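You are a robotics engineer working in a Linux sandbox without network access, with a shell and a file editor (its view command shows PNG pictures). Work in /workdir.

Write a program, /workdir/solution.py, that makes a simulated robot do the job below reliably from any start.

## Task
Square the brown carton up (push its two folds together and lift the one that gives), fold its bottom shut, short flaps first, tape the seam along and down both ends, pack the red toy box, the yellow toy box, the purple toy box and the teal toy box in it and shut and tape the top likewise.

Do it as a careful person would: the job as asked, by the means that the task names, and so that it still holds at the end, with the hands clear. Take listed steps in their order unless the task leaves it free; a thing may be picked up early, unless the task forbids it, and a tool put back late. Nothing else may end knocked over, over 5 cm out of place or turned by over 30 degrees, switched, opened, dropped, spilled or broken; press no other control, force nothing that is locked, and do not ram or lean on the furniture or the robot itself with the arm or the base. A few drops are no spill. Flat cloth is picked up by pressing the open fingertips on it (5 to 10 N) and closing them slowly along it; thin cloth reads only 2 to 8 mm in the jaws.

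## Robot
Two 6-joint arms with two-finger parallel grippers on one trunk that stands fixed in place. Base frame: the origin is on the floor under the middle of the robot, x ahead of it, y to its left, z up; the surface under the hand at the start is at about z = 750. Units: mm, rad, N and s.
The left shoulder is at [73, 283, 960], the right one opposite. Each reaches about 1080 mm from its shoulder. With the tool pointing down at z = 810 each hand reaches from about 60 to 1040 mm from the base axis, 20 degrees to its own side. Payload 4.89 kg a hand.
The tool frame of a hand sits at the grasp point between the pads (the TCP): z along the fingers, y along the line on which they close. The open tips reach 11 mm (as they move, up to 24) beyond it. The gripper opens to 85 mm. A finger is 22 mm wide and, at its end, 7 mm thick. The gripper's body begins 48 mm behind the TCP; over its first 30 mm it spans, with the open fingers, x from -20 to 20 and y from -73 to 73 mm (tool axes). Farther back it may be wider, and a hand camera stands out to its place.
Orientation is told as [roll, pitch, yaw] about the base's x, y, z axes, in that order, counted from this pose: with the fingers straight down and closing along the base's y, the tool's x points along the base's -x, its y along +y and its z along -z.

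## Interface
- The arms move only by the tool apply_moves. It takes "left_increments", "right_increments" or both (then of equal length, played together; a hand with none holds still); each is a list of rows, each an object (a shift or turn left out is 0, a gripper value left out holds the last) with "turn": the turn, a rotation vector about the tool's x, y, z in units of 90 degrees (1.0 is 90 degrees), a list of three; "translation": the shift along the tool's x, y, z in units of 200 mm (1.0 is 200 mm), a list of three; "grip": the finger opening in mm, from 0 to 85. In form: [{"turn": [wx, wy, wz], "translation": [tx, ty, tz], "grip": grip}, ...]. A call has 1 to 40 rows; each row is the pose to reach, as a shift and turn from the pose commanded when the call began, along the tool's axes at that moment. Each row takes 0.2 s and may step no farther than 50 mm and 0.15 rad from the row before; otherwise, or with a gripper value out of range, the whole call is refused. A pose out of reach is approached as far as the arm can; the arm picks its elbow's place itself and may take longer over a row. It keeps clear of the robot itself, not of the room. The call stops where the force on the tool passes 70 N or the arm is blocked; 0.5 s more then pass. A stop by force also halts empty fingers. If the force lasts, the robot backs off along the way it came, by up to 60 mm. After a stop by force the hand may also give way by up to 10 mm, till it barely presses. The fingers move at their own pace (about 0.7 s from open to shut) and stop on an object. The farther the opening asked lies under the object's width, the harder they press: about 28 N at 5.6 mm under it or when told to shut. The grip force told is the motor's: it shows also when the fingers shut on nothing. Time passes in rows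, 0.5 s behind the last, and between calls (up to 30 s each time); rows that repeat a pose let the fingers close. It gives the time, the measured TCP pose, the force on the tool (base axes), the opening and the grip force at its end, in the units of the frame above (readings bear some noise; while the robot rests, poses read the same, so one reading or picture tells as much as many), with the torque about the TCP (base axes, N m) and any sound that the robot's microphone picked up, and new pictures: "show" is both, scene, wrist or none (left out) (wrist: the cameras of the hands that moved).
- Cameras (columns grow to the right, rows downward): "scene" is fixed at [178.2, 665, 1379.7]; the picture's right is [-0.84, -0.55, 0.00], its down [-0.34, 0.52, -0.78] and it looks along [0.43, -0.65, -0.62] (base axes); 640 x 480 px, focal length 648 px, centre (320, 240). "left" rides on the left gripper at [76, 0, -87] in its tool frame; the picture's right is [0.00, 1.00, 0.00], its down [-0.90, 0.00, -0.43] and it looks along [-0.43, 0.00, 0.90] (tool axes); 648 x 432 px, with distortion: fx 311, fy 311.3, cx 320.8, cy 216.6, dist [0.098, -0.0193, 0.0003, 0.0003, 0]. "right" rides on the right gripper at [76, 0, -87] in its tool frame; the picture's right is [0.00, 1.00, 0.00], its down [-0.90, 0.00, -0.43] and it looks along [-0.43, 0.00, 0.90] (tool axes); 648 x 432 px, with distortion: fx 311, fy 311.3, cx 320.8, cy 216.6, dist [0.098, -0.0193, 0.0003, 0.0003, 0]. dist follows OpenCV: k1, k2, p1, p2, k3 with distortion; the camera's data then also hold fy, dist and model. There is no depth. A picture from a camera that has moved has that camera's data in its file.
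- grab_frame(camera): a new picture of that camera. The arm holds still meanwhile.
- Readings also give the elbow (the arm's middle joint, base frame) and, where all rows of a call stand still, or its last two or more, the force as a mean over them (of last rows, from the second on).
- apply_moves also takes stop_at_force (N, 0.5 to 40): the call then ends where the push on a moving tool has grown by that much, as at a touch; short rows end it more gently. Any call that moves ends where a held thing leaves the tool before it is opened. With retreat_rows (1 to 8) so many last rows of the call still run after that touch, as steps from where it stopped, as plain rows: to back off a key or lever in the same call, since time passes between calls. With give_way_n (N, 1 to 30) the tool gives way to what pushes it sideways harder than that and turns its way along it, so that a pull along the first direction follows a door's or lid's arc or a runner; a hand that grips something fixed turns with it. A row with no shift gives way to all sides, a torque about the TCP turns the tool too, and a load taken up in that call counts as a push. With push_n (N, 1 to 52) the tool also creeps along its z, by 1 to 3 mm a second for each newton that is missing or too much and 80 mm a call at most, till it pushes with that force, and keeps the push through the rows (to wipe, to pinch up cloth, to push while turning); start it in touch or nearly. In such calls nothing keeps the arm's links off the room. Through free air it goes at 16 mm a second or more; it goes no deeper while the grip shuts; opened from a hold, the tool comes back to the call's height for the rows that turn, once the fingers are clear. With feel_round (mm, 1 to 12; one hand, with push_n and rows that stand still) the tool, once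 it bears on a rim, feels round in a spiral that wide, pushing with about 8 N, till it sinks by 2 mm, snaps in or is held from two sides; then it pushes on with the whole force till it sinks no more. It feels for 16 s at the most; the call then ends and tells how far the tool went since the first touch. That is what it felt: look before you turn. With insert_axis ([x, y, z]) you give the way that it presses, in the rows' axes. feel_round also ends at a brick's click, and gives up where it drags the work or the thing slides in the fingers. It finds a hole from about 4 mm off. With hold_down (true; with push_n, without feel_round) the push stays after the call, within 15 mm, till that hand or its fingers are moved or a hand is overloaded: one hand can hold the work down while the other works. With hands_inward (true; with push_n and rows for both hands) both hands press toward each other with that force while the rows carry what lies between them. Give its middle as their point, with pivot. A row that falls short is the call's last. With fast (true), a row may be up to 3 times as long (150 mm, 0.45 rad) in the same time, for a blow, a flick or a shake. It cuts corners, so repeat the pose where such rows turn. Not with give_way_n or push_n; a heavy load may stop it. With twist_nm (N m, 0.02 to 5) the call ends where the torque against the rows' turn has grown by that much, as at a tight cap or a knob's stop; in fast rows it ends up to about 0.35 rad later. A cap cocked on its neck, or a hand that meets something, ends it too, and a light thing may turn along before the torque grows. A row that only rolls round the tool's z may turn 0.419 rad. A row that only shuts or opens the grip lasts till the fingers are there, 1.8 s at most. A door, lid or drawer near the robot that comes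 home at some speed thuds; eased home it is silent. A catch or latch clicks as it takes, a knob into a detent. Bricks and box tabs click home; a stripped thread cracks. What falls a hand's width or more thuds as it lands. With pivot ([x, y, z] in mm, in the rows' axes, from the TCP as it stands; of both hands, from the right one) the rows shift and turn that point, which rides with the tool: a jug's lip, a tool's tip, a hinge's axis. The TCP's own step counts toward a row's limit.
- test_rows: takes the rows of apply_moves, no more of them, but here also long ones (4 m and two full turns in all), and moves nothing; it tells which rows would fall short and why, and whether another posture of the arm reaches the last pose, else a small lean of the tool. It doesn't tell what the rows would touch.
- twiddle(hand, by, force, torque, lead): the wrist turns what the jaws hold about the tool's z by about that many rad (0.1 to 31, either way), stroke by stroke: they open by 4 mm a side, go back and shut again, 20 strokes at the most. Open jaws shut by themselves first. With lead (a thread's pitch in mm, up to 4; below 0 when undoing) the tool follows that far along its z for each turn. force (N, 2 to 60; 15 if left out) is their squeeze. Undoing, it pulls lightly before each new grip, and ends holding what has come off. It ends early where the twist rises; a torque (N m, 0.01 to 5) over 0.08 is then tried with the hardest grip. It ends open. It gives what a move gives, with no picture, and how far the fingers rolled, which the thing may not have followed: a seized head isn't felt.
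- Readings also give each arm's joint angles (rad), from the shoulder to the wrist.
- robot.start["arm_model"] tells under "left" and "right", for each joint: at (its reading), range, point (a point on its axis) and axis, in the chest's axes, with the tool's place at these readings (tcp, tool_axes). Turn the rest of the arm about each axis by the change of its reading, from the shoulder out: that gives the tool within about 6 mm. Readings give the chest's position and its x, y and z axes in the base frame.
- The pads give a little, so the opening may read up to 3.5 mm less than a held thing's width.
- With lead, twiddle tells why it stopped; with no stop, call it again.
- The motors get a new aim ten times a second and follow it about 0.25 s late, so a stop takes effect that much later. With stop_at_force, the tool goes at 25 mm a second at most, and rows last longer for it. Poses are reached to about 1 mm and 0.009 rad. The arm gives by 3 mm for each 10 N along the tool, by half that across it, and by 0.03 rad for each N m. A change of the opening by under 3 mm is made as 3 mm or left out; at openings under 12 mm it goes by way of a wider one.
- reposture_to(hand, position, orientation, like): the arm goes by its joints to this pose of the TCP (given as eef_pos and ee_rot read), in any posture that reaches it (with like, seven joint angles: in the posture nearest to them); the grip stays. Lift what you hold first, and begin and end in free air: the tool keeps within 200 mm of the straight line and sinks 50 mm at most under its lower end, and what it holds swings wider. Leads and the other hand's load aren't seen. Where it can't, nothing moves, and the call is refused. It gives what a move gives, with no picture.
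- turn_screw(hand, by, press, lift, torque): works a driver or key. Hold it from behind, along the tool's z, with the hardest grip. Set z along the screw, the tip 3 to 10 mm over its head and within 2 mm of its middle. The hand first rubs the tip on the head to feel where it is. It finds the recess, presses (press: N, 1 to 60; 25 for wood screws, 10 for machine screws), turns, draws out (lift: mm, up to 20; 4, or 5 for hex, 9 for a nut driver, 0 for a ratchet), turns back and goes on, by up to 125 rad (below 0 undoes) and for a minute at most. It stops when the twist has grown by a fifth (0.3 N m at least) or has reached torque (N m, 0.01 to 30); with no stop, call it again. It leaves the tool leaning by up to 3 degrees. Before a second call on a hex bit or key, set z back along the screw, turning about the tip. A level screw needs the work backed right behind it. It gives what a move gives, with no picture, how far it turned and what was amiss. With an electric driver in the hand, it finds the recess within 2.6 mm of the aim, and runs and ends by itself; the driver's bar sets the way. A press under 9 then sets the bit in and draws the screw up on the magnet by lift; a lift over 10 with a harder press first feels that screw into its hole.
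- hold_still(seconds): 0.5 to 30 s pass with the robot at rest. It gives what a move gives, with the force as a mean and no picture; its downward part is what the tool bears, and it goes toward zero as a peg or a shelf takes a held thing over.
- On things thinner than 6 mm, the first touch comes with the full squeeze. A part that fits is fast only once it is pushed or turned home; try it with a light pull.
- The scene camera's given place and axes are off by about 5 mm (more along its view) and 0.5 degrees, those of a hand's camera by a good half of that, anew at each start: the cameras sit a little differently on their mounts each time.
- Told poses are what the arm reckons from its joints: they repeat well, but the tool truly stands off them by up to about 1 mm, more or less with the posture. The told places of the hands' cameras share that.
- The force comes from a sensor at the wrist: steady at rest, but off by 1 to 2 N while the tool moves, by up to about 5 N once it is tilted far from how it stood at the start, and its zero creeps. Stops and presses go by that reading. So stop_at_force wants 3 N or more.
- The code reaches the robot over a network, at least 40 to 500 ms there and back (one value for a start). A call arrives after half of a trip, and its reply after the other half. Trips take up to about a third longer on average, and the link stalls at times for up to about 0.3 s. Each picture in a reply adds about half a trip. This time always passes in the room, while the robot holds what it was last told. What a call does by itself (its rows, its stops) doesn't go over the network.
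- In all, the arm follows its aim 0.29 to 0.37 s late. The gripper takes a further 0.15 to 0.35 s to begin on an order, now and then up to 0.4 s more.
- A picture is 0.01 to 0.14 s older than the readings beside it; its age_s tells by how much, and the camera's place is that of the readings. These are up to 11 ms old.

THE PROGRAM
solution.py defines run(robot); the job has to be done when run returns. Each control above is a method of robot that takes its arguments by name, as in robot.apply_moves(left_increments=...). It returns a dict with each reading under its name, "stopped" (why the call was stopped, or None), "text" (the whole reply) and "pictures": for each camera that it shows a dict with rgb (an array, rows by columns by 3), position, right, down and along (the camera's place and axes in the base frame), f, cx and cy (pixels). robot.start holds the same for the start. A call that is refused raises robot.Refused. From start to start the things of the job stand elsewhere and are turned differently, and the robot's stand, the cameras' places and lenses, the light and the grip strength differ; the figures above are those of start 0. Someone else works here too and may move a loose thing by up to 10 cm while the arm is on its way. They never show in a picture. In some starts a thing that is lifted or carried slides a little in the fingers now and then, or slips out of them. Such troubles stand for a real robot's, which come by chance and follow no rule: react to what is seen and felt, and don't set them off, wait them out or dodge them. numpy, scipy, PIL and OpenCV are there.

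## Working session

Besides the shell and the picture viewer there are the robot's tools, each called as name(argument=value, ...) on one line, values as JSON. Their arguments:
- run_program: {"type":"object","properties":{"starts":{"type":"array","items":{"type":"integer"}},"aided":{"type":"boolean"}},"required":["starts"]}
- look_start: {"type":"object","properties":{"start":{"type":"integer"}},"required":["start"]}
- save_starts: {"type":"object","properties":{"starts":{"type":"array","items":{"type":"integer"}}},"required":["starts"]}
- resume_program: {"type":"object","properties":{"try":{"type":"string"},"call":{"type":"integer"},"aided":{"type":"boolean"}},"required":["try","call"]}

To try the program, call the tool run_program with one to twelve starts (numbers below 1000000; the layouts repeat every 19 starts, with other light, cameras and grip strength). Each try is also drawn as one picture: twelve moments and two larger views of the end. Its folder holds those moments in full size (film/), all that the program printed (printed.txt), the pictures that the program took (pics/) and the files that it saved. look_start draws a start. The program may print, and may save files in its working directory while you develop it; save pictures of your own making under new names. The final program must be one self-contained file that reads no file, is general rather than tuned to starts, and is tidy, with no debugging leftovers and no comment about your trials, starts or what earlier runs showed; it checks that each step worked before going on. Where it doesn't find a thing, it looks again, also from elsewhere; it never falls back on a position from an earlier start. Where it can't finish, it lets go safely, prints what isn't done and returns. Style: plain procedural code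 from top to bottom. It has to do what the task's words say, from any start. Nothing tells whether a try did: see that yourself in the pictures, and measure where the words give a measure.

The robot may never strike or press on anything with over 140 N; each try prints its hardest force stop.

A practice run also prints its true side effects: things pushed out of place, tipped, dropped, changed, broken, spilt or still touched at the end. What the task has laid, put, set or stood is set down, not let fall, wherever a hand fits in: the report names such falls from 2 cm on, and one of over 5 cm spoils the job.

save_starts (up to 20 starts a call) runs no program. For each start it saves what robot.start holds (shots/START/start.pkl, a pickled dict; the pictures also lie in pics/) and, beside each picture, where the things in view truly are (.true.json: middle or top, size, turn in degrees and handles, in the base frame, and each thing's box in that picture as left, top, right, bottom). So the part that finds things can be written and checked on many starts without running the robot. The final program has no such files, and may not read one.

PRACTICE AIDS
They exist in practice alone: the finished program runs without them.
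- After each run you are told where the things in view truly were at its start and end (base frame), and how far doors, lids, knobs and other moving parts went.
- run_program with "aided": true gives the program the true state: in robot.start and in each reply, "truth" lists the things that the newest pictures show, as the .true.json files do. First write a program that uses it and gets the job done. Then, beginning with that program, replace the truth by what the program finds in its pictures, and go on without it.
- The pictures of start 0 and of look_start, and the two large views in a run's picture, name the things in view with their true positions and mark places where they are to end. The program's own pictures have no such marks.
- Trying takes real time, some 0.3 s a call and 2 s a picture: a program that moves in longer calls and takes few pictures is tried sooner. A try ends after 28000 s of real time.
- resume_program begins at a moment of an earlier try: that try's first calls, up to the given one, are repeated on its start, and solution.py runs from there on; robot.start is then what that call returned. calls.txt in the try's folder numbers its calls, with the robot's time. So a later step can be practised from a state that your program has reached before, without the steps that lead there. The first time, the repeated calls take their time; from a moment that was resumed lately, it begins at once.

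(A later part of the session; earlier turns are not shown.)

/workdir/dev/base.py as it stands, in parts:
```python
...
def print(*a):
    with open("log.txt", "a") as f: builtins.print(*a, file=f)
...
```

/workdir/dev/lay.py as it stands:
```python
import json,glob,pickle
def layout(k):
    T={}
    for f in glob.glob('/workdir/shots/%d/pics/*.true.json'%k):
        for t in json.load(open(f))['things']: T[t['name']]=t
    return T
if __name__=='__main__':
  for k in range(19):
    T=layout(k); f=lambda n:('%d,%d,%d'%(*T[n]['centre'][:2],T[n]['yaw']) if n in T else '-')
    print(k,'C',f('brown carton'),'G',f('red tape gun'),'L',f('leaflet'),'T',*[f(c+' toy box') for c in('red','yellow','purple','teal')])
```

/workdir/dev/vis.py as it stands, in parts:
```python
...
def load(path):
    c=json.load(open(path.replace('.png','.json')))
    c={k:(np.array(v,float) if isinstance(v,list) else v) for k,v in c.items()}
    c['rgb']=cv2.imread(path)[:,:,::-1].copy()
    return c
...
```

View /workdir/start0/pics/000_scene.png

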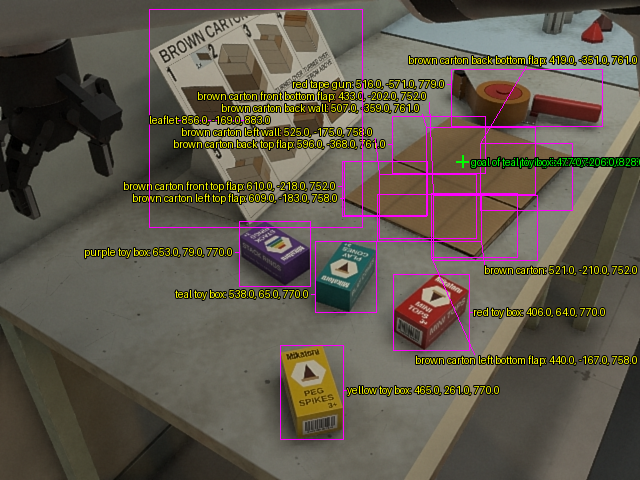

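```bash
cd /workdir; cat dev/v2.py | head -60; cat dev/v1.py | head -50; python3 - <<'E'
import pickle,numpy as np
L=pickle.load(open('dev/layouts.pkl','rb'))
for k in range(19):
    l=L[k]
    print(k,{n:(np.round(v[:2,3]).astype(int).tolist(),int(np.degrees(np.arctan2(v[1,0],v[0,0])))) for n,v in l.items()})
E
cat shots/0/pics/000_scene.true.json | head -c 3000
```

```text
import glob,pickle
exec(''.join(open(f).read() for f in sorted(glob.glob('/workdir/src/[a-e]_*.py'))))
D=pickle.load(open(sorted(glob.glob('/workdir/runs/*/hand.pkl'))[-1],'rb'))
state.update(casts={},mounts={}); ims=[]
for k,(T,p) in enumerate(D):
    v=view_from(p,'right'); img=cv2.undistort(p['rgb'],v['lens'],np.array(p['dist']))
    a=np.arange(-130,130,1/3); d=np.arange(-200,40,1/3); A,B=np.meshgrid(a,d)
    P=np.stack([A,0*A,B] if k==0 else [0*A,A,B],-1); uv=pixels(v,carried(T,P)).astype(np.float32)
    o=cv2.remap(img,uv[...,0],uv[...,1],cv2.INTER_CUBIC); o=(255*(o/255.)**0.55).astype(np.uint8)
    for x in range(-120,121,20): cv2.line(o,((x+130)*3,0),((x+130)*3,720),(255,0,0) if x==0 else (0,160,0),1); cv2.putText(o,str(x),((x+130)*3,12),0,.4,(255,255,0))
    for z in range(-180,40,20): cv2.line(o,(0,(z+200)*3),(780,(z+200)*3),(255,0,0) if z==0 else (0,160,0),1); cv2.putText(o,str(z),(0,(z+200)*3),0,.4,(255,255,0))
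    ims.append(o)
cv2.imwrite('/workdir/view/m1.png',np.hstack(ims)[...,::-1])
import pickle,json,time,sys
exec(open('/workdir/src/a_geo.py').read()+open('/workdir/src/b_see.py').read())
from lay import layout
out={}
for k in range(19):
    s=pickle.load(open('/workdir/shots/%d/start.pkl'%k,'rb')); state.update(casts={},mounts={}); T=layout(k); t0=time.time()
    W={c:view_from(p,c) for c,p in s['pictures'].items()}; line='%d'%k; out[k]={}
    def show(n,name,res,off=0,per=180):
        global line
        q,F=max(res,key=lambda r:r[0])
        if F is None: line+=' | %s none'%n; return
        out[k][n]=F; yaw=bearing(F[:3,0]); line+=' | %s %.2f '%(n,q)
        if name in T:
            t=T[name]; p=np.array(t['centre'])+off*heading(t['yaw']); line+='e%.0f,%.0f,%.0f'%(*(F[:2,3]-p[:2]),(yaw-t['yaw']+per/2)%per-per/2)
            out[k][n]=placed(p[0],p[1],F[2,3],t['yaw'])
        else: line+='@%.0f,%.0f,%.0f'%(*F[:2,3],yaw)
    show('flat','brown carton',[find_flat(v) for v in W.values()],75)
    show('gun','red tape gun',[find_gun(v) for v in W.values()],per=360)
    show('leaflet','leaflet',[find_leaflet(list(W.values()))])
    for c in TOYS: show(c,c+' toy box',[find_toy(v,c) for v in W.values()])
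    print(line.replace('yellow','y').replace('purple','p'),'%.0fs'%(time.time()-t0),flush=True)
pickle.dump(out,open('layouts.pkl','wb'))
0 {'flat': ([514, -285], -95), 'gun': ([516, -571], 9), 'leaflet': ([856, -169], -85), 'red': ([406, 64], 171), 'yellow': ([465, 261], -133), 'purple': ([653, 79], 80), 'teal': ([538, 65], 9)}
1 {'flat': ([487, -235], -89), 'gun': ([516, -571], 9), 'leaflet': ([821, -235], -89), 'red': ([440, 224], -95), 'yellow': ([604, 19], 106), 'purple': ([596, 206], 89), 'teal': ([382, 90], 116)}
2 {'flat': ([475, -345], -82), 'gun': ([554, -683], 85), 'leaflet': ([806, -278], -88), 'red': ([378, -39], -92), 'yellow': ([462, 96], 48), 'purple': ([540, -29], 79), 'teal': ([649, 79], 26)}
3 {'flat': ([794, -224], -75), 'gun': ([1006, -426], 31), 'leaflet': ([926, 88], -56), 'red': ([541, 104], -135), 'yellow': ([677, 7], -73), 'purple': ([452, 15], -52), 'teal': ([504, 224], -70)}
4 {'flat': ([402, -214], -56), 'gun': ([416, -521], 9), 'leaflet': ([739, -169], -92), 'red': ([310, 65], -115), 'yellow': ([419, 76], 177), 'purple': ([533, 90], 84), 'teal': ([342, 206], 155)}
5 {'flat': ([468, -220], -71), 'gun': ([307, 67], -97), 'leaflet': ([738, -251], -89), 'red': ([330, 66], -94), 'yellow': ([444, 250], 33), 'purple': ([617, 23], -65), 'teal': ([486, 86], 89)}
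6 {'flat': ([507, -129], -92), 'gun': ([326, 49], 120), 'leaflet': ([774, -198], -84), 'red': ([322, 28], 135), 'yellow': ([376, 206], 180), 'purple': ([678, 137], -9), 'teal': ([519, 148], 70)}
7 {'flat': ([481, -172], -74), 'gun': ([466, -471], 9), 'leaflet': ([756, -64], -82), 'red': ([521, 105], -40), 'yellow': ([398, 238], 49), 'purple': ([642, 247], -167), 'teal': ([549, 276], 173)}
8 {'flat': ([387, -178], -89), 'gun': ([473, -482], -155), 'leaflet': ([721, -185], -89), 'red': ([555, 46], 6), 'yellow': ([300, 249], 137), 'purple': ([438, 100], 4), 'teal': ([506, 238], -137)}
9 {'flat': ([386, -133], -97), 'gun': ([679, 172], 124), 'leaflet': ([773, -161], -87), 'red': ([671, 181], 99), 'yellow': ([377, 320], -117), 'purple': ([495, 147], -45), 'teal': ([602, 314], 74)}
10 {'flat': ([361, -245], -81), 'gun': ([416, -571], 9), 'leaflet': ([675, -203], -75), 'red': ([265, 11], 23), 'yellow': ([477, 18], 180), 'purple': ([604, 97], -119), 'teal': ([466, 199], 53)}
11 {'flat': ([585, -183], -80), 'gun': ([582, -476], -155), 'leaflet': ([836, -131], -82), 'red': ([446, 94], 92), 'yellow': ([454, 290], -174), 'purple': ([594, 130], 112), 'teal': ([560, 254], 172)}
12 {'flat': ([461, -99], -69), 'gun': ([590, 151], -134), 'leaflet': ([799, -202], -88), 'red': ([601, 167], -43), 'yellow': ([619, 32], -136), 'purple': ([482, 322], 144), 'teal': ([351, 270], 75)}
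13 {'flat': ([421, -139], -80), 'gun': ([416, -471], 9), 'leaflet': ([768, -4], -89), 'red': ([410, 137], -122), 'yellow': ([337, 294], 101), 'purple': ([540, 225], -178), 'teal': ([280, 166], -136)}
14 {'flat': ([537, -335], -89), 'gun': ([612, -641], -166), 'leaflet': ([866, -338], -89), 'red': ([452, -73], -13), 'yellow': ([466, 83], 56), 'purple': ([697, -98], -178), 'teal': ([618, 134], 141)}
15 {'flat': ([540, -320], -55), 'gun': ([554, -633], 80), 'leaflet': ([863, -187], -92), 'red': ([469, 94], -106), 'yellow': ([451, -46], -155), 'purple': ([642, -26], -106), 'teal': ([595, 115], 86)}
16 {'flat': ([794, -213], -40), 'gun': ([1016, -428], 55), 'leaflet': ([993, 66], -42), 'red': ([537, -128], -35), 'yellow': ([397, 3], 156), 'purple': ([622, 18], -15), 'teal': ([719, 171], 132)}
17 {'flat': ([495, -306], -96), 'gun': ([584, -619], 10), 'leaflet': ([854, -221], -96), 'red': ([506, -50], 77), 'yellow': ([446, 60], 70), 'purple': ([580, 76], 98), 'teal': ([665, 220], -146)}
18 {'flat': ([432, -182], -101), 'gun': ([524, -475], -149), 'leaflet': ([771, -185], -89), 'red': ([481, 73], -25), 'yellow': ([333, 246], 55), 'purple': ([636, 169], 29), 'teal': ([519, 245], -29)}
{"time_s": 0.0, "things": [{"name": "brown carton", "centre": [521.0, -210.0, 752.0], "size": [220.0, 101.0, 4.0], "yaw": -95.0, "tilt": 0, "foot_top_z": [750.0, 753.0], "box": [377, 194, 481, 241]}, {"name": "red toy box", "centre": [406.0, 64.0, 770.0], "size": [52.0, 96.0, 40.0], "yaw": 171.0, "tilt": 0, "foot_top_z": [750.0, 790.0], "box": [393, 274, 469, 350]}, {"name": "brown carton inside", "top": [477.0, -206.0, 828.0], "size": [208.0, 138.0], "yaw": -95.0}, {"name": "yellow toy box", "centre": [465.0, 261.0, 770.0], "size": [52.0, 96.0, 40.0], "yaw": -133.0, "tilt": 0, "foot_top_z": [750.0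, 790.0], "box": [280, 345, 343, 439]}, {"name": "purple toy box", "centre": [653.0, 79.0, 770.0], "size": [52.0, 96.0, 40.0], "yaw": 80.0, "tilt": 0, "foot_top_z": [750.0, 790.0], "box": [239, 221, 310, 286]}, {"name": "teal toy box", "centre": [538.0, 65.0, 770.0], "size": [52.0, 96.0, 40.0], "yaw": 9.0, "tilt": 0, "foot_top_z": [750.0, 790.0], "box": [315, 241, 376, 312]}, {"name": "brown carton back top flap", "centre": [596.0, -368.0, 761.0], "handles": [[625.0, -370.0, 761.0]], "moves": "turns", "axis": [0.09, 1.0, 0.0], "pivot": [558.0, -364.0, 761.0], "now": 0.0, "shut_open": [90.0, 0.0], "box": [392, 116, 485, 173]}, {"name": "brown carton front top flap", "centre": [610.0, -218.0, 752.0], "handles": [[639.0, -221.0, 752.0]], "moves": "turns", "axis": [-0.09, -1.0, 0.0], "pivot": [572.0, -215.0, 752.0], "now": 0.0, "shut_open": [90.0, 0.0], "box": [342, 161, 426, 216]}, {"name": "brown carton left top flap", "centre": [609.0, -183.0, 758.0], "handles": [[639.0, -186.0, 758.0]], "moves": "turns", "axis": [0.09, 1.0, -0.03], "pivot": [571.0, -179.0, 758.0], "now": 0.0, "shut_open": [90.0, 0.0], "box": [344, 161, 427, 215]}, {"name": "brown carton back wall", "centre": [507.0, -359.0, 761.0], "moves": "turns", "axis": [-1.0, 0.09, 0.0], "pivot": [497.0, -469.0, 759.0], "now": 178.0, "shut_open": [90.0, 0.0], "box": [426, 127, 535, 194]}, {"name": "brown carton left wall", "centre": [525.0, -175.0, 758.0], "moves": "turns", "axis": [-1.0, 0.09, 0.0], "pivot": [518.0, -250.0, 759.0], "now": 2.0, "shut_open": [90.0, 0.0], "box": [379, 174, 476, 238]}, {"name": "brown carton back bottom flap", "centre": [419.0, -351.0, 761.0], "handles": [[386.0, -384.0, 761.0]], "moves": "turns", "axis": [-0.09, -1.0, 0.0], "pivot": [457.0, -354.0, 761.0], "now": 0.0, "shut_open": [90.0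, 0.0], "box": [480, 143, 572, 210]}, {"name": "brown carton front bottom flap", "centre": [433.0, -202.0, 752.0], "handles": [[407.0, -163.0, 752.0]], "moves": "turns", "axis": [0.09, 1.0, 0.0], "pivot": [471.0, -205.0, 752.0], "now": 0.0, "shut_open": [90.0, 0.0], "box": [433, 195, 537, 260]}, {"name": "brown carton left bottom flap", "centre": [440.0, -167.0, 758.0], "handles": [[408.0, -188.0, 759.0]], "moves": "turns", "axis": [-0.09, -1.0, 0.03], "pivot": [478.0, -171.0, 758.0], "now": 0.0, "shut_open": [90.0, 0.0], "box": [431, 193, 517, 257]}, {"name": "leaflet", "centre": [856
```

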